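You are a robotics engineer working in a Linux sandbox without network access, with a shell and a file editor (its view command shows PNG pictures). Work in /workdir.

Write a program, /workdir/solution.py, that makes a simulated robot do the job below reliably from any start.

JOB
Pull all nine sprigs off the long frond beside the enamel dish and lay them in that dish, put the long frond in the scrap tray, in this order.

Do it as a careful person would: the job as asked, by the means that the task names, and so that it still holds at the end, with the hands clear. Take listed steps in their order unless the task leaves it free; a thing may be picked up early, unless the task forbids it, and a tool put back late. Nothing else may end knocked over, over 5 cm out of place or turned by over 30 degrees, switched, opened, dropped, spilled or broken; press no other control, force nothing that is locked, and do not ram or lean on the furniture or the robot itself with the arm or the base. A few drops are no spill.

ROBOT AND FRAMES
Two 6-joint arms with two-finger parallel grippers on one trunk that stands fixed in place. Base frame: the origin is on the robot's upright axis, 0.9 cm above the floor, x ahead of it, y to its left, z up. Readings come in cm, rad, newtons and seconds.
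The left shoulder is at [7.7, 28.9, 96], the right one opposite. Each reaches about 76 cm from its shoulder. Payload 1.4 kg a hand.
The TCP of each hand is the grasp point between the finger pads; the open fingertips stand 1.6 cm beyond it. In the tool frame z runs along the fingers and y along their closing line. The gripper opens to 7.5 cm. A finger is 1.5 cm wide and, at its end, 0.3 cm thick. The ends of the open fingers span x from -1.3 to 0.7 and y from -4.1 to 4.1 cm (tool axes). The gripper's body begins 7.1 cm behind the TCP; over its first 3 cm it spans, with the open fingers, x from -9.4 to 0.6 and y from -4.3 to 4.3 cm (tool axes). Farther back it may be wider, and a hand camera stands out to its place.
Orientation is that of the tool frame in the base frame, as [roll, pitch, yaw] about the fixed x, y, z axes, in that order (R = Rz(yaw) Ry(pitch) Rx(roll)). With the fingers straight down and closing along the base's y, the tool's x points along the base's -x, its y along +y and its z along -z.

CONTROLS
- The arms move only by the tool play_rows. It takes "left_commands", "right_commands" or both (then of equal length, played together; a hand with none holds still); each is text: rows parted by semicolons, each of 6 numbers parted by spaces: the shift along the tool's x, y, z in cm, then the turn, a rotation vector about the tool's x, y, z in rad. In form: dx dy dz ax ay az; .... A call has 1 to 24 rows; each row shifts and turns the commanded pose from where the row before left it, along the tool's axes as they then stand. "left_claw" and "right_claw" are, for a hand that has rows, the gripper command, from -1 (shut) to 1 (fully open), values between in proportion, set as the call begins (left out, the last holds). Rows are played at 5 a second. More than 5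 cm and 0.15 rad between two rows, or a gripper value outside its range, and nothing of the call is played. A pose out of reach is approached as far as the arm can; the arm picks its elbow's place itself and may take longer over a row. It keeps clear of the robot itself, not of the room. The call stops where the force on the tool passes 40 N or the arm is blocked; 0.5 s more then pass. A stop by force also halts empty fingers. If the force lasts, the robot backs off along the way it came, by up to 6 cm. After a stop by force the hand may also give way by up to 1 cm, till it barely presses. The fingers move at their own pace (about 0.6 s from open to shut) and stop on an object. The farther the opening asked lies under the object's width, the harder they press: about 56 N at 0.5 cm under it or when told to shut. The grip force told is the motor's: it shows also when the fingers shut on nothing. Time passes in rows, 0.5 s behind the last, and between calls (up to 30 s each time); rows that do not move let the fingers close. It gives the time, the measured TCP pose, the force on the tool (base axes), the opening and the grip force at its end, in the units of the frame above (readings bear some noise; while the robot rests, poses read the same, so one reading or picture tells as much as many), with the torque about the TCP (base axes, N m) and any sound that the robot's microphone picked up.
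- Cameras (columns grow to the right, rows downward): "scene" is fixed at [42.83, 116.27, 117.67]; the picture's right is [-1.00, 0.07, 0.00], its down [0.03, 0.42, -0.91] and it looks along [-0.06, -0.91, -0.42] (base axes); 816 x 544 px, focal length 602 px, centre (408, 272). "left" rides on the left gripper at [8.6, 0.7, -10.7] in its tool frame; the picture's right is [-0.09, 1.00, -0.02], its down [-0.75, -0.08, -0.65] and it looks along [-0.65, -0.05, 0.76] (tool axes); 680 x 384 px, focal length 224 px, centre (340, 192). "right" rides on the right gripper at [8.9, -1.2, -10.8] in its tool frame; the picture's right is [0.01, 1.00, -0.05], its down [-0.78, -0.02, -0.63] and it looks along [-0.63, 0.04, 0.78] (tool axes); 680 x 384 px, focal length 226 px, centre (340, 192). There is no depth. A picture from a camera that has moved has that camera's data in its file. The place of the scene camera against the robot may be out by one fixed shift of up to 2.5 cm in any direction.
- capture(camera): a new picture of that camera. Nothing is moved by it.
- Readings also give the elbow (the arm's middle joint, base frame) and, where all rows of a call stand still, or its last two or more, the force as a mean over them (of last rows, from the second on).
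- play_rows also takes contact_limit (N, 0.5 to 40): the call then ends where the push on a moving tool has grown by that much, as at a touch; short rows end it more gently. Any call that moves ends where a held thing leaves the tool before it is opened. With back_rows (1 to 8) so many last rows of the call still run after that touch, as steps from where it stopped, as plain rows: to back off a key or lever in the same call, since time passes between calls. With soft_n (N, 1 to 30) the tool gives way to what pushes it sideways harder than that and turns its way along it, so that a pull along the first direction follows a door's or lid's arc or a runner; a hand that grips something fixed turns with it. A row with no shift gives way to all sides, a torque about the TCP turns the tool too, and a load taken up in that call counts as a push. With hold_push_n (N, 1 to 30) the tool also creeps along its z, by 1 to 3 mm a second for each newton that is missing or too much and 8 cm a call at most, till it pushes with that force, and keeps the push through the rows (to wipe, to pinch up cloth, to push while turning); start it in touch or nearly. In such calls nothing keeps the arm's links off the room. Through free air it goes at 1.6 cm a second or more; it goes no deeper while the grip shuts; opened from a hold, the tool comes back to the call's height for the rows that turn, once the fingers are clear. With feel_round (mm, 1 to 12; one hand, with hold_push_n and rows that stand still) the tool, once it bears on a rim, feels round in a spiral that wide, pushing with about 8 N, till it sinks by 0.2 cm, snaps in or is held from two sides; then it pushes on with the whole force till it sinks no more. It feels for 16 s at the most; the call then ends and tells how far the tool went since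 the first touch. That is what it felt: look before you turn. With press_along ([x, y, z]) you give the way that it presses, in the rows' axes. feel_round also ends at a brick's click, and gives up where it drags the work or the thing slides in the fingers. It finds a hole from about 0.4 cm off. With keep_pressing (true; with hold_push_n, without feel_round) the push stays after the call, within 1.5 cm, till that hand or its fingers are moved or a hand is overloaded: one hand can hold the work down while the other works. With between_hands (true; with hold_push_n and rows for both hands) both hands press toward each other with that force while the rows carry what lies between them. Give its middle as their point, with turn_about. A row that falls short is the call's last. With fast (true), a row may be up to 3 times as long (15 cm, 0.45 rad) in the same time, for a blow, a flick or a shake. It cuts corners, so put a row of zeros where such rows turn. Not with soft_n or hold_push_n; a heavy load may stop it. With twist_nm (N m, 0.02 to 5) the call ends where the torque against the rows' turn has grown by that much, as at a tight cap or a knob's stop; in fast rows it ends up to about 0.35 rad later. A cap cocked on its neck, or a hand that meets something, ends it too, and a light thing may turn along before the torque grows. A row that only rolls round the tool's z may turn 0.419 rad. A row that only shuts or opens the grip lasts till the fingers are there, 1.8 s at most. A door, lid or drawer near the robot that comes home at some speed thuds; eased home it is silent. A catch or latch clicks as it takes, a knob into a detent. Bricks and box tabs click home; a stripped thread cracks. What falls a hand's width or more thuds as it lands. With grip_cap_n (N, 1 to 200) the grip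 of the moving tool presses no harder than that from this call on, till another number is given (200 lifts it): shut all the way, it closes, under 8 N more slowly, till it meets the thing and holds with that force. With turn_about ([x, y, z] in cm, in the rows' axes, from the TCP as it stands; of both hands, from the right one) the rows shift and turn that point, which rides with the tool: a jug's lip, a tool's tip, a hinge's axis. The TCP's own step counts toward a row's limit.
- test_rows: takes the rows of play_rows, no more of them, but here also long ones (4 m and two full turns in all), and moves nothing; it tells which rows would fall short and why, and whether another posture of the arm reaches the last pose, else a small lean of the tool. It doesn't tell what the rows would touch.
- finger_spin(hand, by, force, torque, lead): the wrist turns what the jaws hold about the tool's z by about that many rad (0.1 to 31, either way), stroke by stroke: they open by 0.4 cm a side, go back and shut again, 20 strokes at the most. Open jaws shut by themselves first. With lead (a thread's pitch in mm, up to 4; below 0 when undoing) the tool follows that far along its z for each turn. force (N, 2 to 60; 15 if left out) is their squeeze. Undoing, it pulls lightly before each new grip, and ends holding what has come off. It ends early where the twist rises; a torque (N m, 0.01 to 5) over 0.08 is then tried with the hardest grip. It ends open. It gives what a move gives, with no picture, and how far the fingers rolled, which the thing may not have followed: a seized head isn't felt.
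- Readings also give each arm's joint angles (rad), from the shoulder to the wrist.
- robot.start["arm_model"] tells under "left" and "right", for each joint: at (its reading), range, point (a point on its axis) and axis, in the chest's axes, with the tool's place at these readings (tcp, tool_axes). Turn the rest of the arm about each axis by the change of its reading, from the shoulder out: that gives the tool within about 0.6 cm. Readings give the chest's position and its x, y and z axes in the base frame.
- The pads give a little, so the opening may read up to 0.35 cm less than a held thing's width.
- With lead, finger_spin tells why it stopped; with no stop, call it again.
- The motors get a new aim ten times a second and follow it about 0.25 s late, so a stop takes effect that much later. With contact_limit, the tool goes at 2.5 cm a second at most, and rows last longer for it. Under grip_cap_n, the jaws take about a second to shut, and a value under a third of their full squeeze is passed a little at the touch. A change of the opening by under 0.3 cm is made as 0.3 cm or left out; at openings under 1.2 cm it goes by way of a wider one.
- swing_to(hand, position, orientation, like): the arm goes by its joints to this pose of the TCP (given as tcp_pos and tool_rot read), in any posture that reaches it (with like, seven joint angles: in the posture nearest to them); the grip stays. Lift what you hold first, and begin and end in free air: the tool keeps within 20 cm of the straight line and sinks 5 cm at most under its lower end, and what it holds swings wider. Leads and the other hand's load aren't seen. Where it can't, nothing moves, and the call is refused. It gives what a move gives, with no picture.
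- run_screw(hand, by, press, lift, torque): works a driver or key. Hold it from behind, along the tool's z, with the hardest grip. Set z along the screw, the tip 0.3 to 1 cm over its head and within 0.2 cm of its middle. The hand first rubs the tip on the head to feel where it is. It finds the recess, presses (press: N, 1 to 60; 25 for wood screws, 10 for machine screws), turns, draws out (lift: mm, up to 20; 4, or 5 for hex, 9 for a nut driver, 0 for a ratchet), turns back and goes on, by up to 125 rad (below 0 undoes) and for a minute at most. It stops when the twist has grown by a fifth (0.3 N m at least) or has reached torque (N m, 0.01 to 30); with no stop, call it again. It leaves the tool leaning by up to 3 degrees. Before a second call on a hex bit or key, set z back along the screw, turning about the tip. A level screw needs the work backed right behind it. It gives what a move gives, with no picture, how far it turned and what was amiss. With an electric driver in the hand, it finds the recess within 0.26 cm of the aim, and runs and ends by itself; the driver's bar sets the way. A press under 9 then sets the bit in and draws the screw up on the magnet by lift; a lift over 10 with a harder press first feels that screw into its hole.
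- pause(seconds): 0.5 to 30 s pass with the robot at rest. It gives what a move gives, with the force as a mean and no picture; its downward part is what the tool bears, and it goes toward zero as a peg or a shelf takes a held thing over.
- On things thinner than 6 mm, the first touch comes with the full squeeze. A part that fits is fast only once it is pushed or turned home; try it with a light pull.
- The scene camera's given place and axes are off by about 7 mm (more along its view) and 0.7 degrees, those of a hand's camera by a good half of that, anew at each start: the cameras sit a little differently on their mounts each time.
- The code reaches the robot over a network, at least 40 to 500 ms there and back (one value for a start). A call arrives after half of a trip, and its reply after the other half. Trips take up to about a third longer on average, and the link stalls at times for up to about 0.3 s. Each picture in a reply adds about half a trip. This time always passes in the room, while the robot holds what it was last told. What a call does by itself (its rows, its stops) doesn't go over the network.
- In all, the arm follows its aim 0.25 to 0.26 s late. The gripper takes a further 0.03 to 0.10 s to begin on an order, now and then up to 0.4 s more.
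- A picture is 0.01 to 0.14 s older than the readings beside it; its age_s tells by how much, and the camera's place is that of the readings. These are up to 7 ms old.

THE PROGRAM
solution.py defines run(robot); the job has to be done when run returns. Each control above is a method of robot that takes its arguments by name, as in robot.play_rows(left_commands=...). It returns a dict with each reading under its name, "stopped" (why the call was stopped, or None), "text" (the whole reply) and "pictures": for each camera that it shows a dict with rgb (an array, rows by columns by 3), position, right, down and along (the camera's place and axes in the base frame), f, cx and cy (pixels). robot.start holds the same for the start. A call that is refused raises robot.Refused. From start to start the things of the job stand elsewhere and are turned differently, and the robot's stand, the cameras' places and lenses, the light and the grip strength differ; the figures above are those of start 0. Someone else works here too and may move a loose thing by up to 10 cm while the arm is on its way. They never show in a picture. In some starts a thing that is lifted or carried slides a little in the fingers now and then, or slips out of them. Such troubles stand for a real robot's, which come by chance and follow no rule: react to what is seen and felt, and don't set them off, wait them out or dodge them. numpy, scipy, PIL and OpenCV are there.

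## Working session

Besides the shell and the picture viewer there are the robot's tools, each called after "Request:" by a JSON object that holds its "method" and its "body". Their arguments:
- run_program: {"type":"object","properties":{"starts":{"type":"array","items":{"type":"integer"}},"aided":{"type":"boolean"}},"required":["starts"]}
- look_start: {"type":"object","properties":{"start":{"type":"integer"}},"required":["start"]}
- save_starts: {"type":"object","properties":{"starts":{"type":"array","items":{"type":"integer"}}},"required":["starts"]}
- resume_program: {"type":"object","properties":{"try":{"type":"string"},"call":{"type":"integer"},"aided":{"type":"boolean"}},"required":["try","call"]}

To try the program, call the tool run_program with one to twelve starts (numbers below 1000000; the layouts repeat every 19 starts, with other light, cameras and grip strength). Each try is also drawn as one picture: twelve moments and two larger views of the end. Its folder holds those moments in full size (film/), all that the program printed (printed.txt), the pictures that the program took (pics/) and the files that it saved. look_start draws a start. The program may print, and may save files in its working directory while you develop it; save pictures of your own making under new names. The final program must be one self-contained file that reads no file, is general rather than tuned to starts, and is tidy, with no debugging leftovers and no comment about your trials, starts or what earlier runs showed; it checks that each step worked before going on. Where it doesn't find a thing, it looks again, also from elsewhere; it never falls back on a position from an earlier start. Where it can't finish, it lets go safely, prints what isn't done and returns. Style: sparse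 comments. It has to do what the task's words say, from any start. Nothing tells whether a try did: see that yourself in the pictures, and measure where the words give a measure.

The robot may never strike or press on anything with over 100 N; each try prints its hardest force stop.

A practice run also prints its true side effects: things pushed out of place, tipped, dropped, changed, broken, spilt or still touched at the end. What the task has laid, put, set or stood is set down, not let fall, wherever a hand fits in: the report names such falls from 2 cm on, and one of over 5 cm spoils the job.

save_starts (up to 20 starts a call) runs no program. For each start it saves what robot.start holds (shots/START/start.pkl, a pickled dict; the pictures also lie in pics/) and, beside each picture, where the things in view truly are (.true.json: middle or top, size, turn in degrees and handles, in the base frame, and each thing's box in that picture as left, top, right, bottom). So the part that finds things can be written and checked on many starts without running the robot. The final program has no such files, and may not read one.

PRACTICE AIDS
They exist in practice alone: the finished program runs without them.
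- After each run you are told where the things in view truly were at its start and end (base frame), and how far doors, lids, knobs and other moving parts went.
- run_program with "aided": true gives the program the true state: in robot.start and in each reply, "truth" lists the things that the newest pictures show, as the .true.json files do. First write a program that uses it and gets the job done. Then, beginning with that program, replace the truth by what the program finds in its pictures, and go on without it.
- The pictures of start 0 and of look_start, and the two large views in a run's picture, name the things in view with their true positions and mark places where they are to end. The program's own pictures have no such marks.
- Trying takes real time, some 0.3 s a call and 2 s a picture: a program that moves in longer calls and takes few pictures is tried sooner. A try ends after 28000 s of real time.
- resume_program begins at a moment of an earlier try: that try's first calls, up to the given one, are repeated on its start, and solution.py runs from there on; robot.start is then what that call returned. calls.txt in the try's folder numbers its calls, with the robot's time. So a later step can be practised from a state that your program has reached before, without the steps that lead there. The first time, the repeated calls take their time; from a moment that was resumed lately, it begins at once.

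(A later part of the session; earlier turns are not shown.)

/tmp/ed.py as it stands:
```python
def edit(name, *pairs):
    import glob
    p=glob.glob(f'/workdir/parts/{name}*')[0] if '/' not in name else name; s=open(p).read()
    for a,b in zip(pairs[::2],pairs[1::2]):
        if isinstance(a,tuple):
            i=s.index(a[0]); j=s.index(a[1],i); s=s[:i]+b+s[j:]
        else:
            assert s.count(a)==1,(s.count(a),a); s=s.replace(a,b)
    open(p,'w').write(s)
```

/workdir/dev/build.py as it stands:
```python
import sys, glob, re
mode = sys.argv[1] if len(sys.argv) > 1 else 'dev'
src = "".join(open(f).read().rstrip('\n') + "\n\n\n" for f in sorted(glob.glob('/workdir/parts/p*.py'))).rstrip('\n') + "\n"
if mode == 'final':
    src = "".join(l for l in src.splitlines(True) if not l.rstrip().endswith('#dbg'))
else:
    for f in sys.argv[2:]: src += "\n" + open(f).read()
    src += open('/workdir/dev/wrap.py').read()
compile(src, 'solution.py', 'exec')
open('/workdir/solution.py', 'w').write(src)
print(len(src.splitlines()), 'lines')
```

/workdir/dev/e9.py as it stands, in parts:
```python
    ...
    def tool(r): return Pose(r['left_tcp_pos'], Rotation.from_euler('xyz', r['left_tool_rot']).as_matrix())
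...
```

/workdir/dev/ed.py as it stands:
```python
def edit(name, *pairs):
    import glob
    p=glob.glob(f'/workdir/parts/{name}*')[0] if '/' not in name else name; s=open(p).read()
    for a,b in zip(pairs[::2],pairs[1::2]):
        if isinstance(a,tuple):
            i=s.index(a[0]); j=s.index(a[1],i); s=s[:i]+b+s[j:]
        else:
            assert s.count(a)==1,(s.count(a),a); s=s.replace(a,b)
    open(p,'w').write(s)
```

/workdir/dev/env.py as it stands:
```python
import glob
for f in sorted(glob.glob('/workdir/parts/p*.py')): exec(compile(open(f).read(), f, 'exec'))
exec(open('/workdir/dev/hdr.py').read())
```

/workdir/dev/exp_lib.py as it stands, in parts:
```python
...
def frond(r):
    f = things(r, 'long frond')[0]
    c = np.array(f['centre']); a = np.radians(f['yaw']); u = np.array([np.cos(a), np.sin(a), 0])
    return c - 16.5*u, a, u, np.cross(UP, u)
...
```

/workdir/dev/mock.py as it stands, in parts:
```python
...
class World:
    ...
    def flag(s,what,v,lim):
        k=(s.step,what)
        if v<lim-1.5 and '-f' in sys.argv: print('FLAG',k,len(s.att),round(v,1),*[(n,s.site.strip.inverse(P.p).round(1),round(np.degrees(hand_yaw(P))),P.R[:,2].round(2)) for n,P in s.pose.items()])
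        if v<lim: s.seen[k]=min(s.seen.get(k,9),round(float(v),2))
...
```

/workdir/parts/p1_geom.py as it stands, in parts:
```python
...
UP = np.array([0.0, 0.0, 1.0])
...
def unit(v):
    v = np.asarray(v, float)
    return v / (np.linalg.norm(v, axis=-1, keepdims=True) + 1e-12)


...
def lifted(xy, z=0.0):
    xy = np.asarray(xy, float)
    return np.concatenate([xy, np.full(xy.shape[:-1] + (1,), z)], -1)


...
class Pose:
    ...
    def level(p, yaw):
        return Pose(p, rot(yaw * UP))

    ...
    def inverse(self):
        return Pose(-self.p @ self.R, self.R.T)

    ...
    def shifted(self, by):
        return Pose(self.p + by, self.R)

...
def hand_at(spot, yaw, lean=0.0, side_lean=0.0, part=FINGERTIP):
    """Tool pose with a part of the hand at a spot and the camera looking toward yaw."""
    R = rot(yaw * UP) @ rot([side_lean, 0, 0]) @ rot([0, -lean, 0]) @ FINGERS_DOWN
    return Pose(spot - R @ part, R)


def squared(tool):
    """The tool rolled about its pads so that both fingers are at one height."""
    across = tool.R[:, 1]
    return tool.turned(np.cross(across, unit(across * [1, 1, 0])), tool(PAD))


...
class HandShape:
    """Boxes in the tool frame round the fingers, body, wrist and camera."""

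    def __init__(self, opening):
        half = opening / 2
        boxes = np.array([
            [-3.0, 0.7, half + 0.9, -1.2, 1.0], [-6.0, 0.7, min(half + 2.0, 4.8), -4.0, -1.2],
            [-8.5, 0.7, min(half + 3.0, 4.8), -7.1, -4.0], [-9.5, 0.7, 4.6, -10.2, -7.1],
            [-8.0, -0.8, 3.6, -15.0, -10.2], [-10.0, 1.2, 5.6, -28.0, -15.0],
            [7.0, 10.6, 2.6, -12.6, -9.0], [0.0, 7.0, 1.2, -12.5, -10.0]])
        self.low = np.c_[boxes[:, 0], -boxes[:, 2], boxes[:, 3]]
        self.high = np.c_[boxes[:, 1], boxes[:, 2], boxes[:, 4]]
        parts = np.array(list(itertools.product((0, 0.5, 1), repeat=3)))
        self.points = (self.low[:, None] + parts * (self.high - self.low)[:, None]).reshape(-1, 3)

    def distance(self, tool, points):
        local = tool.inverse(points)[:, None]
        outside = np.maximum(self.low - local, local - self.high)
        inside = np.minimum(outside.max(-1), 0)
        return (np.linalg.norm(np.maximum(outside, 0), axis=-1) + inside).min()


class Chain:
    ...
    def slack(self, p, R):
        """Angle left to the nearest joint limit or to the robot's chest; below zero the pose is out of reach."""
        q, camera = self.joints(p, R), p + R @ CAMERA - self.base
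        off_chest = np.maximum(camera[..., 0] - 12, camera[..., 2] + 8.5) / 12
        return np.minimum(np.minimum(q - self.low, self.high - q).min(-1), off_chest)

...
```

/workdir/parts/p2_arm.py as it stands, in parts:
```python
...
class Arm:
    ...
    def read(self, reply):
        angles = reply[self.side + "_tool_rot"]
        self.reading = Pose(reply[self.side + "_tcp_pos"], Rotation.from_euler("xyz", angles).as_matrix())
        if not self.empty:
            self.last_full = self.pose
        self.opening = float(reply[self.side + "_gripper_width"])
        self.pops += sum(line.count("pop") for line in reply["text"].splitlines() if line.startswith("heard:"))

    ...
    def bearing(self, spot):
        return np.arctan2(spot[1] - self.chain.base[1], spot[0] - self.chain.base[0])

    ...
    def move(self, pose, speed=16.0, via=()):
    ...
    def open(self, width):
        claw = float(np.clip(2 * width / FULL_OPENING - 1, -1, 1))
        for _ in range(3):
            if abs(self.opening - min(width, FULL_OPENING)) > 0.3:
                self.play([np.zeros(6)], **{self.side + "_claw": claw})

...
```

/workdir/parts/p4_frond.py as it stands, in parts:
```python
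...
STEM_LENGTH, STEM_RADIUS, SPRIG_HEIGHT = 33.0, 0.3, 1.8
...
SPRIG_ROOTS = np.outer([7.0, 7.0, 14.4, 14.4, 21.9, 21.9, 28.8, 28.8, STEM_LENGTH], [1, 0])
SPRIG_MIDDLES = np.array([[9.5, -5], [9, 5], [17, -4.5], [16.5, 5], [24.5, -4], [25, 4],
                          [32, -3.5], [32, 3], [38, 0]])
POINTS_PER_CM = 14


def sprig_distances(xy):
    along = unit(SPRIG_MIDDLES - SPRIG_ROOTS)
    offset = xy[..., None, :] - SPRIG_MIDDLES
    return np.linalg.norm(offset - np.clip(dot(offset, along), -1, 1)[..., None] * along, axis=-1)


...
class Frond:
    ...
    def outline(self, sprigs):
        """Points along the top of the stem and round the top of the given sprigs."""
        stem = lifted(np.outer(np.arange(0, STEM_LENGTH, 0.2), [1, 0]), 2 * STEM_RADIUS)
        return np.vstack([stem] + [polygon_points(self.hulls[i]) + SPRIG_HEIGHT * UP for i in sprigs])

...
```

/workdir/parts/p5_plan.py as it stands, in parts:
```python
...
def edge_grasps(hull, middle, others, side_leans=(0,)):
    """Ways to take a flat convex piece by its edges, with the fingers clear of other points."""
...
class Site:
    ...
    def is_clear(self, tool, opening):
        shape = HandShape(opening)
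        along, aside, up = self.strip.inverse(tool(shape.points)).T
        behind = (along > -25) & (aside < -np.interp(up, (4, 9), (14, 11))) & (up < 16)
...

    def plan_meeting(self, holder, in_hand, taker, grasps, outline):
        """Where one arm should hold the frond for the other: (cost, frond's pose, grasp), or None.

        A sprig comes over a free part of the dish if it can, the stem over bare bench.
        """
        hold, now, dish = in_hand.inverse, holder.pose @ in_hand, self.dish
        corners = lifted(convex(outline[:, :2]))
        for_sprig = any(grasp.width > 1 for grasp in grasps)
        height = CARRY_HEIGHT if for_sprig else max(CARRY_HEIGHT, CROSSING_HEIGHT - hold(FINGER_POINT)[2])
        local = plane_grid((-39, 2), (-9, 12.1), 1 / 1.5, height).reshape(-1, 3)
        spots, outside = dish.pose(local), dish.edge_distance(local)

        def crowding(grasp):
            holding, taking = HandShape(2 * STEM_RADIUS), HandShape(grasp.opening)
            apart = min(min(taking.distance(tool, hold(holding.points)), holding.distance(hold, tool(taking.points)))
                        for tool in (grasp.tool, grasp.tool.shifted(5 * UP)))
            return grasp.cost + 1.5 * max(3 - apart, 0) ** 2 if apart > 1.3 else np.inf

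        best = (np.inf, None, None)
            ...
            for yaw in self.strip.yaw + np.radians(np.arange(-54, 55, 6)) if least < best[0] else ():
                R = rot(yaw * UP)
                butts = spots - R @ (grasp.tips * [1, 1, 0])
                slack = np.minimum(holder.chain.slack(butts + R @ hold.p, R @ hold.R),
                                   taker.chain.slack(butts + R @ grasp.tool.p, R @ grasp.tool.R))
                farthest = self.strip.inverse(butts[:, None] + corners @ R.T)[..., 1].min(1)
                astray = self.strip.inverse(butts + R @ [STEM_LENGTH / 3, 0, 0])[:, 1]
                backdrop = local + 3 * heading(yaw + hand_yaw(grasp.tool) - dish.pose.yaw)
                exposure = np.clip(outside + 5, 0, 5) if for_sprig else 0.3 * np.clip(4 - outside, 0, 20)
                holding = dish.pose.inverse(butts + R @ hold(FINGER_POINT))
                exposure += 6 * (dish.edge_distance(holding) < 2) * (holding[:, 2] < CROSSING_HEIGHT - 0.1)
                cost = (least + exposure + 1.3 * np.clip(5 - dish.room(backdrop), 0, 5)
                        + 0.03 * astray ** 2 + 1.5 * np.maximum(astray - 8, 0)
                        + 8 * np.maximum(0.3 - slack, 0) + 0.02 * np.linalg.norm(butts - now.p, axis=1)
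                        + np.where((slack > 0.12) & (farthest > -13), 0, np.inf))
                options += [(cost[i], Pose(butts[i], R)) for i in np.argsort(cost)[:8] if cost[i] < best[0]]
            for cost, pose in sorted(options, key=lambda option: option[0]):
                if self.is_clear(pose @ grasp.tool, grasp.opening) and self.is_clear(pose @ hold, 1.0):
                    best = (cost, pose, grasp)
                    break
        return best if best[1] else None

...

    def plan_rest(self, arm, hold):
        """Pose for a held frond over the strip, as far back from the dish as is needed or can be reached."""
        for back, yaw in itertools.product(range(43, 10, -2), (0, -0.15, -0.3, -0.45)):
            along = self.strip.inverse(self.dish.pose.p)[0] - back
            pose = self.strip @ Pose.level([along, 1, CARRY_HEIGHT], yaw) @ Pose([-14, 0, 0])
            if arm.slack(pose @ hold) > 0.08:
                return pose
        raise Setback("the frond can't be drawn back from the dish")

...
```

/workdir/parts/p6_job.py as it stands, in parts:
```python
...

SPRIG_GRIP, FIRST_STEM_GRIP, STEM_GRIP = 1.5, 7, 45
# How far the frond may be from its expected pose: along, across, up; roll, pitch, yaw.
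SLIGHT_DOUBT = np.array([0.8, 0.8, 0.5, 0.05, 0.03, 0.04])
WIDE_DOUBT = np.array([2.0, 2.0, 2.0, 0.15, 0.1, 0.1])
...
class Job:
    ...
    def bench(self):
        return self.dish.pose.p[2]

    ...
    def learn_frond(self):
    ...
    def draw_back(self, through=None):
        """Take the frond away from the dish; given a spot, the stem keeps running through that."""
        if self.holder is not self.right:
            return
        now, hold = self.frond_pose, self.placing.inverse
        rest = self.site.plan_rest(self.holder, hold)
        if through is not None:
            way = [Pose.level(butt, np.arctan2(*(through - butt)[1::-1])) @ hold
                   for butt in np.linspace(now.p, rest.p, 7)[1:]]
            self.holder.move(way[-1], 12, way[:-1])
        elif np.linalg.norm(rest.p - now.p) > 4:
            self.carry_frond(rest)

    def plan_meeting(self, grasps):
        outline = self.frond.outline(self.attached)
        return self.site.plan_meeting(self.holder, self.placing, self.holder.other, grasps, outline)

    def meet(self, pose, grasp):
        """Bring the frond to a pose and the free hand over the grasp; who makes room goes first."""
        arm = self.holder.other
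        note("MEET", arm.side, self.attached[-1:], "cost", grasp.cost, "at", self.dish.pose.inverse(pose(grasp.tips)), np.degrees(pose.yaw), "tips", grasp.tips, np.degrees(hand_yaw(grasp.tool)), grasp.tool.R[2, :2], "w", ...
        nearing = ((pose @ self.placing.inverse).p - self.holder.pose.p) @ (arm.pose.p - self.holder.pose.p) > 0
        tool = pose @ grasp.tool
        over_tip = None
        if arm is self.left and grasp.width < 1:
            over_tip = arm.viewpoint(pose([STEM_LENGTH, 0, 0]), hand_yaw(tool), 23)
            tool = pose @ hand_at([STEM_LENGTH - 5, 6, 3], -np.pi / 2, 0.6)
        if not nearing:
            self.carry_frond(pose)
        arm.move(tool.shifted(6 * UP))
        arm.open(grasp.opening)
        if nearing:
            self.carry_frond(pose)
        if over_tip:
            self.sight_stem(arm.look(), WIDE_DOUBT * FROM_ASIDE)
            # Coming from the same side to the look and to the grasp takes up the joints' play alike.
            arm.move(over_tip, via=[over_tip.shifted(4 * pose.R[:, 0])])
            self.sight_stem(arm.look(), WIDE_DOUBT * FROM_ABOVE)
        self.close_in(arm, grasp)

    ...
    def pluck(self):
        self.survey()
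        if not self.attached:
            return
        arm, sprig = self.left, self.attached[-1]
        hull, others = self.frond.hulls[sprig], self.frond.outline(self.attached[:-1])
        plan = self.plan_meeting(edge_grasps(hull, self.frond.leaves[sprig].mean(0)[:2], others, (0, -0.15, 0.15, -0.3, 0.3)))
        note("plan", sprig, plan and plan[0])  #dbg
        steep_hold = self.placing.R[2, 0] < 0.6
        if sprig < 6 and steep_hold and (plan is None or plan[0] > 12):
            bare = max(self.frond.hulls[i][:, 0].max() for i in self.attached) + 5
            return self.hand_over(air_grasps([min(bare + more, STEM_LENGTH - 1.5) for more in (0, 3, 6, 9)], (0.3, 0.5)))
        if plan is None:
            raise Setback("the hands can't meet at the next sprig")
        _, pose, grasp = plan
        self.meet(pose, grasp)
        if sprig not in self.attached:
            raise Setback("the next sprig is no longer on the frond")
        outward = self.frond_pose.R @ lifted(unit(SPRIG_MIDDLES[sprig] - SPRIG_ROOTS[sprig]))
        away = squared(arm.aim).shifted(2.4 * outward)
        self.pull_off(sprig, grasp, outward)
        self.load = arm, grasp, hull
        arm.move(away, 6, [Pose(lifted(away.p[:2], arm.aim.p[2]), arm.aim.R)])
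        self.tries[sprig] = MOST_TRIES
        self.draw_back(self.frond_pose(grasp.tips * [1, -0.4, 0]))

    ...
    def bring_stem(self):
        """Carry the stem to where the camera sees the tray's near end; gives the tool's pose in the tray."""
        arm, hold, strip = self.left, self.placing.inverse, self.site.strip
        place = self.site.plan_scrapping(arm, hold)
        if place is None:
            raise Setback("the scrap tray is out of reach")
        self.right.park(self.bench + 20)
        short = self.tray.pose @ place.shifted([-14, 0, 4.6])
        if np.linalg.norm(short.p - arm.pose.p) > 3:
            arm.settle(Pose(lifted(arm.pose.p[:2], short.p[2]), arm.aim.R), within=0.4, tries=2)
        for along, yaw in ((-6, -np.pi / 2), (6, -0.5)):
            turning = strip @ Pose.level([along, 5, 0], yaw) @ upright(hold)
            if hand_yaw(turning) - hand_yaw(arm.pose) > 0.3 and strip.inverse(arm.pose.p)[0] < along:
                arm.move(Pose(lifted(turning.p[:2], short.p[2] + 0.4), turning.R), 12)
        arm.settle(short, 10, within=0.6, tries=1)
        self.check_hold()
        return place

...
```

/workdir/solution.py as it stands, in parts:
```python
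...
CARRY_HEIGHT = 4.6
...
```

```bash
cd /workdir; cat > /tmp/e.py <<'E'
exec(open('/workdir/dev/ed.py').read())
edit('p1', '''    def distance(self, tool, points):
        local = tool.inverse(points)[:, None]
        outside = np.maximum(self.low - local, local - self.high)
''','''    def distance(self, tool, points, boxes=slice(None)):
        local = tool.inverse(points)[:, None]
        outside = np.maximum(self.low[boxes] - local, local - self.high[boxes])
''','''wrist and camera."""

''','''wrist and camera."""

    BEHIND_FINGERS = slice(2, None)

''')
edit('p5', 'grasps, outline):', 'grasps, outline, pull):',
'''        A sprig comes over a free part of the dish if it can, the stem over bare bench.
''','''        A sprig, which is to go by pull, comes over a free part of the dish if it can; the stem over bare bench.
''',
'''        def crowding(grasp):
''','''        def stations(grasp):
            return [grasp.tool] + [squared(grasp.tool).shifted(pull)] * for_sprig

        def crowding(grasp):
''',
'''            return grasp.cost + 1.5 * max(3 - apart, 0) ** 2 if apart > 1.3 else np.inf
''','''            over = min(taking.distance(tool, outline[::4], taking.BEHIND_FINGERS) for tool in stations(grasp))
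            return grasp.cost + 1.5 * max(3 - apart, 0) ** 2 if min(apart, over) > 1.3 else np.inf
''',
'''                if self.is_clear(pose @ grasp.tool, grasp.opening) and self.is_clear(pose @ hold, 1.0):
''','''                hands = [(tool, grasp.opening) for tool in stations(grasp)] + [(hold, 1.0)]
                if all(self.is_clear(pose @ tool, opening) for tool, opening in hands):
''')
edit('p6','''    def plan_meeting(self, grasps):
''','''    def plan_meeting(self, grasps, pull=0 * UP):
''','grasps, outline)','grasps, outline, pull)',
'''        plan = self.plan_meeting(edge_grasps(hull, self.frond.leaves[sprig].mean(0)[:2], others, (0, -0.15, 0.15, -0.3, 0.3)))
''','''        grasps = edge_grasps(hull, self.frond.leaves[sprig].mean(0)[:2], others, (0, -0.15, 0.15, -0.3, 0.3))
        plan = self.plan_meeting(grasps, SPRIG_PULL * SPRIG_DIRECTIONS[sprig])
''','lifted(unit(SPRIG_MIDDLES[sprig] - SPRIG_ROOTS[sprig]))','SPRIG_DIRECTIONS[sprig]','shifted(2.4 * outward)','shifted(SPRIG_PULL * outward)',
'''STEM_GRIP = 1.5, 7, 45
''','''STEM_GRIP = 1.5, 7, 45
SPRIG_PULL = 2.4
''')
edit('p4','''POINTS_PER_CM = 14
''','''SPRIG_DIRECTIONS = lifted(unit(SPRIG_MIDDLES - SPRIG_ROOTS))
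POINTS_PER_CM = 14
''','''    along = unit(SPRIG_MIDDLES - SPRIG_ROOTS)
''','''    along = SPRIG_DIRECTIONS[:, :2]
''')
E
python3 /tmp/e.py; python3 dev/build.py dev; cat dev/t12.py | head -30; (python3 dev/mock.py none 0 1 2 3 4 5 6 7 8 9 > /tmp/m1 2>&1 &  python3 dev/mock.py none 10 11 12 13 14 15 16 17 18 > /tmp/m2 2>&1; wait); cat /tmp/m1 /tmp/m2
```

```text
1756 lines
exec(open('/workdir/dev/env.py').read())
L,F,S,views=load_sights('runs/011_start7')
def layout(s,rng=None):
    start=pickle.load(open(f'shots/{s}/start.pkl','rb'));start.setdefault('text','')
    T={}
    for f in glob.glob(f'shots/{s}/pics/*.true.json'):
        j=json.load(open(f))
        for t in (j if isinstance(j,list) else j.get('things',j)): T[t['name']]=t
    c=lambda t:np.array(t.get('centre') or t.get('top'))
    z=c(T['enamel dish'])[2]-1.5;P=lambda n:Pose.level(np.r_[c(T[n])[:2],z],np.radians(T[n]['yaw']))
    site=Site();site.dish.pose=P('enamel dish');site.tray.pose=P('scrap tray');fr=P('long frond')
    site.strip=Pose.level(site.dish.pose.p,np.arctan2(*(site.tray.pose.p-fr.p)[1::-1]))
    return Arm(Fake(start),'left'),Arm(Fake(start),'right'),site,fr@Pose([-16.5,0,0])
if sys.argv[0].endswith('t12.py'):
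  ims=[]
  for s in map(int,sys.argv[1:]):
    l,r,site,fr=layout(s);t0=time.time();D=site.dish
    g=min([g for g in butt_grasps() if r.slack(fr@g.tool)>.04],key=lambda g:g.cost)
    o=[f"{s} hold {g.tips[0]:.1f} {g.tool.R[:,2]}"];hold=g.tool;im=np.zeros((240,240,3),np.uint8)
    for i in range(8,-1,-1):
        att=list(range(i+1));G=edge_grasps(F.hulls[i],F.leaves[i].mean(0)[:2],F.outline(att[:-1]),(0,-.15,.15,-.3,.3))
        p=site.plan_meeting(r,hold.inverse,l,G,F.outline(att))
        if i<6 and hold.R[0,2]<.6 and (p is None or p[0]>12):
            o.append(f"REGRIP({p and round(p[0],1)})")
            a=site.plan_meeting(r,hold.inverse,l,air_grasps([F.outline(att)[165:,0].max()+5],(.3,.5)),F.outline(att))
            b=a and site.plan_meeting(l,a[2].tool.inverse,r,air_grasps([2.1],(-.85,-.7,-.55)),F.outline(att))
            o.append(f"{a and round(a[0],1)} {b and round(b[0],1)}")
            if b: hold=b[2].tool
            p=site.plan_meeting(r,hold.inverse,l,G,F.outline(att))
        if p is None: o.append(f"{i} NONE");break
0 in dish 9 stem -2.4 regrips 1 406s 231 calls 72 pics cpu 17 pluck/front:-17.51 lay/front:-14.88 pluck/frond-left:1.12
1 in dish 9 stem -2.4 regrips 1 387s 226 calls 72 pics cpu 13 learn_frond/bowl right:-4.48 pluck/frond-left:1.12
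2 in dish 9 stem -2.4 regrips 1 390s 225 calls 72 pics cpu 12 learn_frond/bowl right:-2.86 pluck/frond-left:1.12
3 in dish 9 stem -2.4 regrips 1 394s 225 calls 72 pics cpu 13 pick_up_frond/frond-rim:1.19 pluck/frond-left:1.12 pluck/bowl frond:-0.94
4 in dish 9 stem -2.4 regrips 1 408s 228 calls 72 pics cpu 17 pluck/hands:1.45 pluck/frond-left:0.84 pluck/reach left:-1.11 pluck/front:-22.01 lay/front:-19.07
5 in dish 9 stem -2.4 regrips 1 393s 228 calls 72 pics cpu 17 pluck/frond-left:1.12
6 in dish 9 stem -2.4 regrips 1 399s 226 calls 72 pics cpu 14 learn_frond/bowl right:-2.44 scrap_stem/bowl left:-3.38
7 in dish 9 stem -2.4 regrips 1 390s 228 calls 72 pics cpu 13 pluck/frond-left:1.12 pluck/tip-rim left:0.74
8 in dish 9 stem -2.4 regrips 1 396s 228 calls 72 pics cpu 13 pluck/hands:1.65 pluck/frond-left:0.86
9 in dish 9 stem -2.4 regrips 1 385s 225 calls 72 pics cpu 15 learn_frond/bowl right:-1.37 pick_up_frond/frond-rim:1.13 pluck/frond-left:1.12 scrap_stem/bowl left:-1.28
10 in dish 9 stem -2.4 regrips 1 387s 225 calls 72 pics cpu 16 pluck/frond-left:1.12
11 in dish 9 stem -2.4 regrips 1 397s 234 calls 72 pics cpu 25 pluck/tip-rim left:0.88 pluck/hands:0.11 pluck/front:-12.26 pluck/frond-finger:0.68 lay/hands:0.59 pluck/frond-left:1.13
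12 in dish 9 stem -2.4 regrips 1 399s 229 calls 72 pics cpu 16 pluck/front:-13.54 lay/front:-11.32 pluck/frond-left:1.12
13 in dish 9 stem -2.4 regrips 1 388s 225 calls 72 pics cpu 17 learn_frond/bowl right:-4.38 pick_up_frond/bowl frond:-0.66 pluck/frond-left:1.12 pluck/bowl frond:-0.78
14 in dish 9 stem -2.4 regrips 1 389s 229 calls 72 pics cpu 17 pick_up_frond/bowl frond:-0.74 pluck/frond-left:1.12 pluck/tip-rim left:0.74
15 in dish 9 stem -2.4 regrips 1 393s 227 calls 72 pics cpu 13 pluck/frond-left:0.86
16 in dish 9 stem -2.4 regrips 1 391s 223 calls 72 pics cpu 13 lay/bowl left:-0.74 pluck/frond-left:1.12
17 in dish 9 stem -2.4 regrips 1 393s 228 calls 72 pics cpu 16 pluck/frond-left:0.86
18 in dish 9 stem -2.4 regrips 1 396s 225 calls 72 pics cpu 17 pick_up_frond/front:-13.02 pluck/front:-12.6 lay/front:-12.6 pluck/frond-left:1.12
```

```bash
cd /workdir; (python3 dev/mock.py none 4 -v -f > /tmp/m1 2>&1 &  python3 dev/mock.py none 11 -v -f > /tmp/m2 2>&1; wait); for f in /tmp/m1 /tmp/m2; do grep -E "MEET|FLAG|plan " $f | awk '/FLAG/{k=$2$3$4; if(k==p)next; p=k} {print}' | cut -c1-230; echo; done
```

```text
    pluck plan 8 1.8710143603383513
    pluck MEET left [8] cost 1.3979027259877461 at [-0.    4.5   3.71] 102.81317947739633 tips [36.92  0.1  -0.89] 172.5 [-0.25  0.  ] w 4.578842488162719 6.978842488162719
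    pluck plan 7 3.276564155487013
    pluck MEET left [7] cost 2.940828425521024 at [-9.    4.5   3.71] 96.81317947739632 tips [32.72  3.64 -0.89] -142.5 [-0.39  0.  ] w 4.2291191047760375 6.62081846520683
    pluck plan 6 3.721638617643788
    pluck MEET left [6] cost 3.022172261533169 at [1.5  4.5  3.71] 114.81317947739633 tips [32.76 -4.87 -0.89] 127.50000000000001 [-0.25  0.  ] w 3.6636352829221046 5.8921596513625145
    pluck plan 5 5.543036418885141
    pluck MEET left [5] cost 3.4442120235625238 at [-9.    3.    3.77] 90.81317947739632 tips [25.12  4.09 -0.83] -125.0709182479953 [-0.52 -0.15] w 4.2203333009075195 6.548455546799288
    pluck plan 4 4.000520425957423
    pluck MEET left [4] cost 3.4800932383061243 at [-9.    1.5   3.86] 120.81317947739632 tips [24.9  -4.16 -0.74] 131.85770353611917 [-0.64  0.15] w 4.382258192559904 6.3609662575192525
    pluck plan 3 None
    pluck MEET left [3] cost 0.3 at [-15.    12.     4.01] 144.81317947739632 tips [28.14  0.   -0.59] -180.0 [-0.3  0. ] w 0.6 2.4
    take_butt_back MEET right [3] cost 0.0 at [-19.5   -1.5    5.28] 90.81317947739632 tips [2.1  0.   0.18] -180.0 [0.75 0.  ] w 0.6 2.4
    pluck plan 3 2.030408729341373
    pluck MEET left [3] cost 1.4193616050286568 at [-7.5   3.    3.71] 90.81317947739632 tips [16.94  3.94 -0.89] -119.99999999999999 [-0.39  0.  ] w 4.686926576075781 6.960696948174724
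FLAG ('pluck', 'front') 3 -13.0 ('left', array([-5.7,  6.9,  5.4]), -29, array([ 0.34, -0.19, -0.92])) ('right', array([-49.4,  10.4,   5.8]), -99, array([ 0.12,  0.74, -0.66]))
    pluck plan 2 5.34697317667907
    pluck MEET left [2] cost 3.146925189692129 at [-3.    3.    3.73] 102.81317947739633 tips [17.61 -4.98 -0.87] 126.41807637161189 [-0.24  0.15] w 4.533938419778439 6.8799978031237545
FLAG ('pluck', 'front') 2 -13.6 ('left', array([0.5, 3.1, 5.5]), -130, array([-0.16, -0.19, -0.97])) ('right', array([-39.5,   8.5,   5.9]), -83, array([-0.09,  0.75, -0.66]))
FLAG ('lay', 'front') 2 -19.1 ('left', array([0.5, 3.1, 5.5]), -130, array([-0.16, -0.19, -0.97])) ('right', array([-48.7,  15.1,   5.9]), -91, array([ 0.02,  0.75, -0.66]))
    pluck plan 1 3.96085607616368
    pluck MEET left [1] cost 2.951200478688449 at [-9.    1.5   3.77] 90.81317947739632 tips [ 8.54  3.62 -0.83] -117.57091824799528 [-0.52 -0.15] w 4.880554192633467 6.962148338813468
    pluck plan 0 7.471085959846809
    pluck MEET left [0] cost 3.3833721344944747 at [-3.   -4.5   3.77] 90.81317947739632 tips [ 8.84 -3.98 -0.83] -87.5709182479953 [-0.52 -0.15] w 5.380952994028727 7.5
    take_stem_over MEET left [] cost 1.8 at [-18.     1.5    4.08] 84.81317947739633 tips [16.5  -0.35 -0.52] 174.68729602447127 [-0.4   0.39] w 0.6 2.4

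    pluck plan 8 2.5610502477156185
    pluck MEET left [8] cost 1.3979027259877461 at [-9.    4.5   3.71] 97.02013926198018 tips [36.92  0.1  -0.89] 172.5 [-0.25  0.  ] w 4.578842488162719 6.978842488162719
    pluck plan 7 6.797846285566961
    pluck MEET left [7] cost 2.790828425521024 at [-12.     7.5    3.71] 97.02013926198018 tips [32.95  3.82 -0.89] -142.5 [-0.25  0.  ] w 4.2291191047760375 6.62081846520683
    pluck plan 6 4.229548337086653
    pluck MEET left [6] cost 3.022172261533169 at [-9.    3.    3.71] 103.02013926198019 tips [32.59 -4.66 -0.89] -52.5 [-0.25  0.  ] w 3.6636352829221046 5.8921596513625145
    pluck plan 5 7.9297606348629355
    pluck MEET left [5] cost 2.4303339498823178 at [-37.5   12.     3.73] 133.02013926198018 tips [24.23  2.37 -0.87] 81.41807637161186 [-0.24  0.15] w 4.772555941459942 6.983370586966376
FLAG ('pluck', 'hands') 6 0.4 ('left', array([-37.4,  10.7,  11.3]), -146, array([-0.12, -0.26, -0.96])) ('right', array([-54.3,   1.9,   6.3]), -80, array([ 0.11, -0.38, -0.92]))
    pluck plan 4 7.655284860558647
    pluck MEET left [4] cost 2.655093238306125 at [-12.     6.     3.75] 109.02013926198018 tips [25.28 -4.16 -0.85] 135.0 [-0.52  0.  ] w 4.382258192559904 6.3609662575192525
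    pluck plan 3 None
    pluck MEET left [3] cost 0.3 at [-28.5    4.5    4.01] 103.02013926198019 tips [28.14  0.   -0.59] -180.0 [-0.3  0. ] w 0.6 2.4
    take_butt_back MEET right [3] cost 0.0 at [-39.     1.5    5.28] 91.02013926198018 tips [2.1  0.   0.18] -180.0 [0.75 0.  ] w 0.6 2.4
    pluck plan 3 3.8331080373400503
    pluck MEET left [3] cost 1.7493618807794726 at [-9.    4.5   3.71] 97.02013926198018 tips [17.29  4.35 -0.89] -127.50000000000001 [-0.25  0.  ] w 4.8501521951746565 6.842664980819387
    pluck plan 2 5.106916718518994
    pluck MEET left [2] cost 2.6568225415450426 at [-9.    4.5   3.71] 109.02013926198018 tips [18.   -4.66 -0.89] 135.0 [-0.25  0.  ] w 4.536066439002314 6.5601105695108055
    pluck plan 1 8.387875022152471
    pluck MEET left [1] cost 2.951200478688449 at [-39.     6.     3.77] 79.02013926198018 tips [ 8.54  3.62 -0.83] -117.57091824799528 [-0.52 -0.15] w 4.880554192633467 6.962148338813468
    pluck plan 0 7.97764495510006
    pluck MEET left [0] cost 2.2652391924421855 at [-25.5   -0.     3.73] 97.02013926198018 tips [ 8.66 -3.61 -0.87] -73.91807637161187 [-0.24 -0.15] w 5.0355361421450295 7.435536142145029
    take_stem_over MEET left [] cost 0.0 at [-22.5    1.5    4.01] 97.02013926198018 tips [16.5   0.   -0.59] -180.0 [-0.3  0. ] w 0.6 2.4
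```

```bash
cd /workdir; cat > /tmp/e.py <<'E'
exec(open('/workdir/dev/ed.py').read())
edit('p5', ('    def plan_rest(', '            if arm.slack(pose @ hold) > 0.08'), '''    def plan_rest(self, arm, hold, spots):
        """Pose for a held frond over the strip: behind some spots, or as far back as can be reached."""
        along = self.strip.inverse(spots)[:, 0].min()
        for back, yaw in itertools.product(range(26, -24, -2), (0, -0.15, -0.3, -0.45)):
            pose = self.strip @ Pose.level([along - back, 1, CARRY_HEIGHT], yaw) @ Pose([-14, 0, 0])
''',
'''exposure = np.clip(outside + 5, 0, 5) if for_sprig else 0.3 * np.clip(4 - outside, 0, 20)''',
'''exposure = np.interp(outside, (-5, 0, 4, 25), (0, 5, 5.5, 9) if for_sprig else (3, 1.2, 0, 0))''')
edit('p6', ('        rest = self.site.plan_rest(', '        elif np.linalg.norm(rest.p'), '''        spots = [self.dish.pose([-17, 0, 0])] + [through] * (through is not None)
        rest = self.site.plan_rest(self.holder, hold, spots)
        if through is not None:
            way = [Pose.level(butt, np.arctan2(*(through - butt)[1::-1])) @ hold
                   if np.linalg.norm(through - butt) < STEM_LENGTH + 6 else rest @ hold
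                   for butt in np.linspace(now.p, rest.p, 11)[1:]]
            self.holder.move(way[-1], 12, [tool for tool in way if np.linalg.norm(tool.p - way[-1].p) > 1])
''')
E
python3 /tmp/e.py; python3 dev/build.py dev; cat > dev/m.sh <<'E'
cd /workdir
(python3 dev/mock.py $1 0 1 2 3 4 5 6 7 8 9 > /tmp/m1 2>&1 &  python3 dev/mock.py $1 10 11 12 13 14 15 16 17 18 > /tmp/m2 2>&1; wait); cat /tmp/m1 /tmp/m2 | sed 's/pluck.frond-left:1.1[0-9]*//; s/learn_frond.bowl right:[-0-9.]*//'
E
bash dev/m.sh none
```

```text
1758 lines
0 in dish 9 stem -2.4 regrips 1 402s 229 calls 72 pics cpu 19 
1 in dish 9 stem -2.4 regrips 1 386s 226 calls 72 pics cpu 16  
2 in dish 9 stem -2.4 regrips 1 390s 226 calls 72 pics cpu 17  pluck/bowl frond:-0.6 
3 in dish 9 stem -2.4 regrips 1 393s 224 calls 72 pics cpu 18 pick_up_frond/frond-rim:1.19  pluck/bowl frond:-1.22
4 in dish 9 stem -2.4 regrips 1 403s 224 calls 72 pics cpu 21 pluck/hands:1.45 pluck/frond-left:0.84 pluck/reach left:-1.11 pluck/front:-13.23
5 in dish 9 stem -2.4 regrips 1 393s 228 calls 72 pics cpu 15 
6 in dish 9 stem -2.4 regrips 1 396s 225 calls 72 pics cpu 17  scrap_stem/bowl left:-3.38
7 in dish 9 stem -2.4 regrips 1 389s 228 calls 72 pics cpu 17  pluck/tip-rim left:0.74
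8 in dish 9 stem -2.4 regrips 1 392s 227 calls 72 pics cpu 13 pluck/hands:1.65 pluck/frond-left:0.86
9 in dish 9 stem -2.4 regrips 1 383s 225 calls 72 pics cpu 15  pick_up_frond/frond-rim:1.13  scrap_stem/bowl left:-1.28
10 in dish 9 stem -2.4 regrips 1 386s 225 calls 72 pics cpu 17  pluck/bowl frond:-0.54
11 in dish 9 stem -2.4 regrips 1 390s 234 calls 72 pics cpu 31 pluck/tip-rim left:0.79 pluck/frond-left:0.98 pluck/front:-11.54
12 in dish 9 stem -2.4 regrips 1 398s 228 calls 72 pics cpu 19 
13 in dish 9 stem -2.4 regrips 1 387s 226 calls 72 pics cpu 15  pick_up_frond/bowl frond:-0.66  pluck/bowl frond:-0.95
14 in dish 9 stem -2.4 regrips 1 388s 229 calls 72 pics cpu 17 pick_up_frond/bowl frond:-0.74 pluck/bowl frond:-0.74  pluck/tip-rim left:0.74
15 in dish 9 stem -2.4 regrips 1 390s 226 calls 72 pics cpu 15 pluck/frond-left:0.86
16 in dish 9 stem -2.4 regrips 1 390s 223 calls 72 pics cpu 18 pluck/bowl frond:-0.55 lay/bowl left:-0.73 
17 in dish 9 stem -2.4 regrips 1 391s 228 calls 72 pics cpu 15 pluck/frond-left:0.86
18 in dish 9 stem -2.4 regrips 1 396s 225 calls 72 pics cpu 19 pick_up_frond/front:-13.02 pluck/front:-11.49 
```

```bash
cd /workdir; sed -i 's/if v<lim-1.5 and/if v<lim-.9 and/' dev/mock.py; (python3 dev/mock.py none 4 -v -f > /tmp/m1 2>&1 &  python3 dev/mock.py none 6 -v -f > /tmp/m2 2>&1; wait); for f in /tmp/m1 /tmp/m2; do grep -E "MEET|FLAG" $f | grep -B1 FLAG | cut -c1-230 | head -12; echo; done
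```

```text
    pluck MEET left [3] cost 0.3 at [-15.    12.     4.01] 144.81317947739632 tips [28.14  0.   -0.59] -180.0 [-0.3  0. ] w 0.6 2.4
FLAG ('pluck', 'reach left') 4 -1.1 ('left', array([-18.6,  18.1,  14.9]), 55, array([ 0.33,  0.46, -0.83])) ('right', array([-53.9,   1.2,   6.3]), -90, array([ 0.04, -0.52, -0.85]))
FLAG ('pluck', 'reach left') 4 -1.1 ('left', array([-18.6,  18.1,  14.9]), 55, array([ 0.33,  0.46, -0.83])) ('right', array([-53.9,   1.2,   6.3]), -90, array([ 0.04, -0.52, -0.85]))
--
    pluck MEET left [2] cost 3.146925189692129 at [-3.    3.    3.73] 102.81317947739633 tips [17.61 -4.98 -0.87] 126.41807637161189 [-0.24  0.15] w 4.533938419778439 6.8799978031237545
FLAG ('pluck', 'front') 2 -12.2 ('left', array([0.5, 3.1, 5.5]), -130, array([-0.16, -0.19, -0.97])) ('right', array([-37.7,   7. ,   5.9]), -82, array([-0.1 ,  0.74, -0.66]))
FLAG ('pluck', 'front') 2 -13.2 ('left', array([0.5, 3.1, 5.5]), -130, array([-0.16, -0.19, -0.97])) ('right', array([-39.1,   8.1,   5.9]), -83, array([-0.1 ,  0.75, -0.66]))
FLAG ('pluck', 'front') 2 -12.3 ('left', array([0.5, 3.1, 5.5]), -130, array([-0.16, -0.19, -0.97])) ('right', array([-41.4,   7.9,   5.9]), -88, array([-0.03,  0.75, -0.66]))

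FLAG ('learn_frond', 'bowl right') 9 -1.8 ('left', array([37.9, -3.8, 18.8]), 22, array([-0.04, -0.03, -1.  ])) ('right', array([-25.5,  -2.7,   8.3]), 49, array([-0.09, -0.07, -0.99]))
FLAG ('learn_frond', 'bowl right') 9 -2.1 ('left', array([37.9, -3.8, 18.8]), 22, array([-0.04, -0.03, -1.  ])) ('right', array([-25.9,  -2.9,   8.2]), 42, array([-0.1 , -0.07, -0.99]))
FLAG ('learn_frond', 'bowl right') 9 -1.9 ('left', array([37.9, -3.8, 18.8]), 22, array([-0.04, -0.03, -1.  ])) ('right', array([-26.7,  -3.2,   8.1]), 28, array([-0.12, -0.08, -0.99]))
FLAG ('learn_frond', 'bowl right') 9 -2.4 ('left', array([37.9, -3.8, 18.8]), 22, array([-0.04, -0.03, -1.  ])) ('right', array([-27.1,  -3.3,   8. ]), 21, array([-0.13, -0.08, -0.99]))
FLAG ('learn_frond', 'bowl right') 9 -2.1 ('left', array([37.9, -3.8, 18.8]), 22, array([-0.04, -0.03, -1.  ])) ('right', array([-30.1,  -4.1,   8. ]), 21, array([-0.13, -0.07, -0.99]))
--
    take_stem_over MEET left [] cost 0.0 at [-30.     3.     4.01] 103.01607808737032 tips [16.5   0.   -0.59] -180.0 [-0.3  0. ] w 0.6 2.4
FLAG ('scrap_stem', 'bowl left') 0 -1.5 ('left', array([22.4, -7.5,  7.1]), 108, array([-0.09,  0.28, -0.96])) ('right', array([-57. ,   8.6,  21.6]), 0, array([ 0.,  0., -1.]))
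FLAG ('scrap_stem', 'bowl left') 0 -3.4 ('left', array([23.9, -8.6,  7.1]), 112, array([-0.11,  0.27, -0.96])) ('right', array([-57. ,   8.6,  21.6]), 0, array([ 0.,  0., -1.]))
FLAG ('scrap_stem', 'bowl left') 0 -2.9 ('left', array([25.6, -8.2,  7.1]), 112, array([-0.11,  0.27, -0.96])) ('right', array([-57. ,   8.6,  21.6]), 0, array([ 0.,  0., -1.]))
FLAG ('scrap_stem', 'bowl left') 0 -2.5 ('left', array([27.3, -7.7,  7.1]), 112, array([-0.11,  0.27, -0.96])) ('right', array([-57. ,   8.6,  21.6]), 0, array([ 0.,  0., -1.]))
FLAG ('scrap_stem', 'bowl left') 0 -2.1 ('left', array([29. , -7.3,  7.1]), 112, array([-0.11,  0.27, -0.96])) ('right', array([-57. ,   8.6,  21.6]), 0, array([ 0.,  0., -1.]))
```

```bash
cd /workdir; cat > /tmp/e.py <<'E'
exec(open('/workdir/dev/ed.py').read())
edit('p6', '''            tool = pose @ hand_at([STEM_LENGTH - 5, 6, 3], -np.pi / 2, 0.6)
''','''            beside = pose([STEM_LENGTH - 5, 6, 3])
            tool = hand_at(beside, min(pose.yaw - np.pi / 2, arm.bearing(beside) + 1.4), 0.6)
''','short = self.tray.pose @ place.shifted([-14, 0, 4.6])','short = (self.tray.pose @ place).shifted(strip.R @ [-14, 0, 4.6])')
E
python3 /tmp/e.py; python3 dev/build.py dev;  (python3 dev/mock.py none 4 6 9 0 > /tmp/m1 2>&1 &  python3 dev/mock.py slip 1 7 12 > /tmp/m2 2>&1; wait); cat /tmp/m1 /tmp/m2; cp -r parts old/v4
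```

```text
1759 lines
4 in dish 9 stem -2.4 regrips 1 400s 224 calls 72 pics cpu 22 pluck/hands:1.45 pluck/frond-left:0.84 pluck/front:-13.23
6 in dish 9 stem -2.4 regrips 1 396s 225 calls 72 pics cpu 15 learn_frond/bowl right:-2.44
9 in dish 9 stem -2.4 regrips 1 382s 225 calls 72 pics cpu 15 learn_frond/bowl right:-1.37 pick_up_frond/frond-rim:1.13 pluck/frond-left:1.12
0 in dish 9 stem -2.4 regrips 1 402s 229 calls 72 pics cpu 19 pluck/frond-left:1.12
    pluck SETBACK the frond slipped out of the hand
    lay SETBACK a sprig slipped out of the hand
    pluck SETBACK the left hand missed the stem
    pluck SETBACK the frond slipped out of the hand
    scrap_stem SETBACK the frond slipped out of the hand
1 in dish 9 stem -2.4 regrips 1 511s 303 calls 93 pics cpu 19 learn_frond/bowl right:-4.48 pick_up_frond/bench right:-0.78 pluck/frond-left:1.12 pick_up_frond/frond-rim:1.12 scrap_stem/fall:-2.7
    pluck SETBACK the frond slipped out of the hand
    lay SETBACK a sprig slipped out of the hand
    pluck SETBACK the left hand missed the stem
    pluck SETBACK the frond slipped out of the hand
    scrap_stem SETBACK the frond slipped out of the hand
7 in dish 9 stem -2.4 regrips 1 521s 310 calls 94 pics cpu 19 pick_up_frond/bench right:-0.72 pick_up_frond/frond-rim:1.13 pluck/frond-left:1.12 pluck/tip-rim left:0.74 scrap_stem/fall:-2.7
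    pluck SETBACK the frond slipped out of the hand
    lay SETBACK a sprig slipped out of the hand
    pluck SETBACK the left hand missed the stem
    pluck SETBACK the frond slipped out of the hand
    scrap_stem SETBACK the frond slipped out of the hand
12 in dish 9 stem -2.4 regrips 1 521s 305 calls 93 pics cpu 16 pick_up_frond/bench right:-0.72 pluck/frond-left:1.12 pick_up_frond/frond-rim:1.11 scrap_stem/fall:-2.7
```

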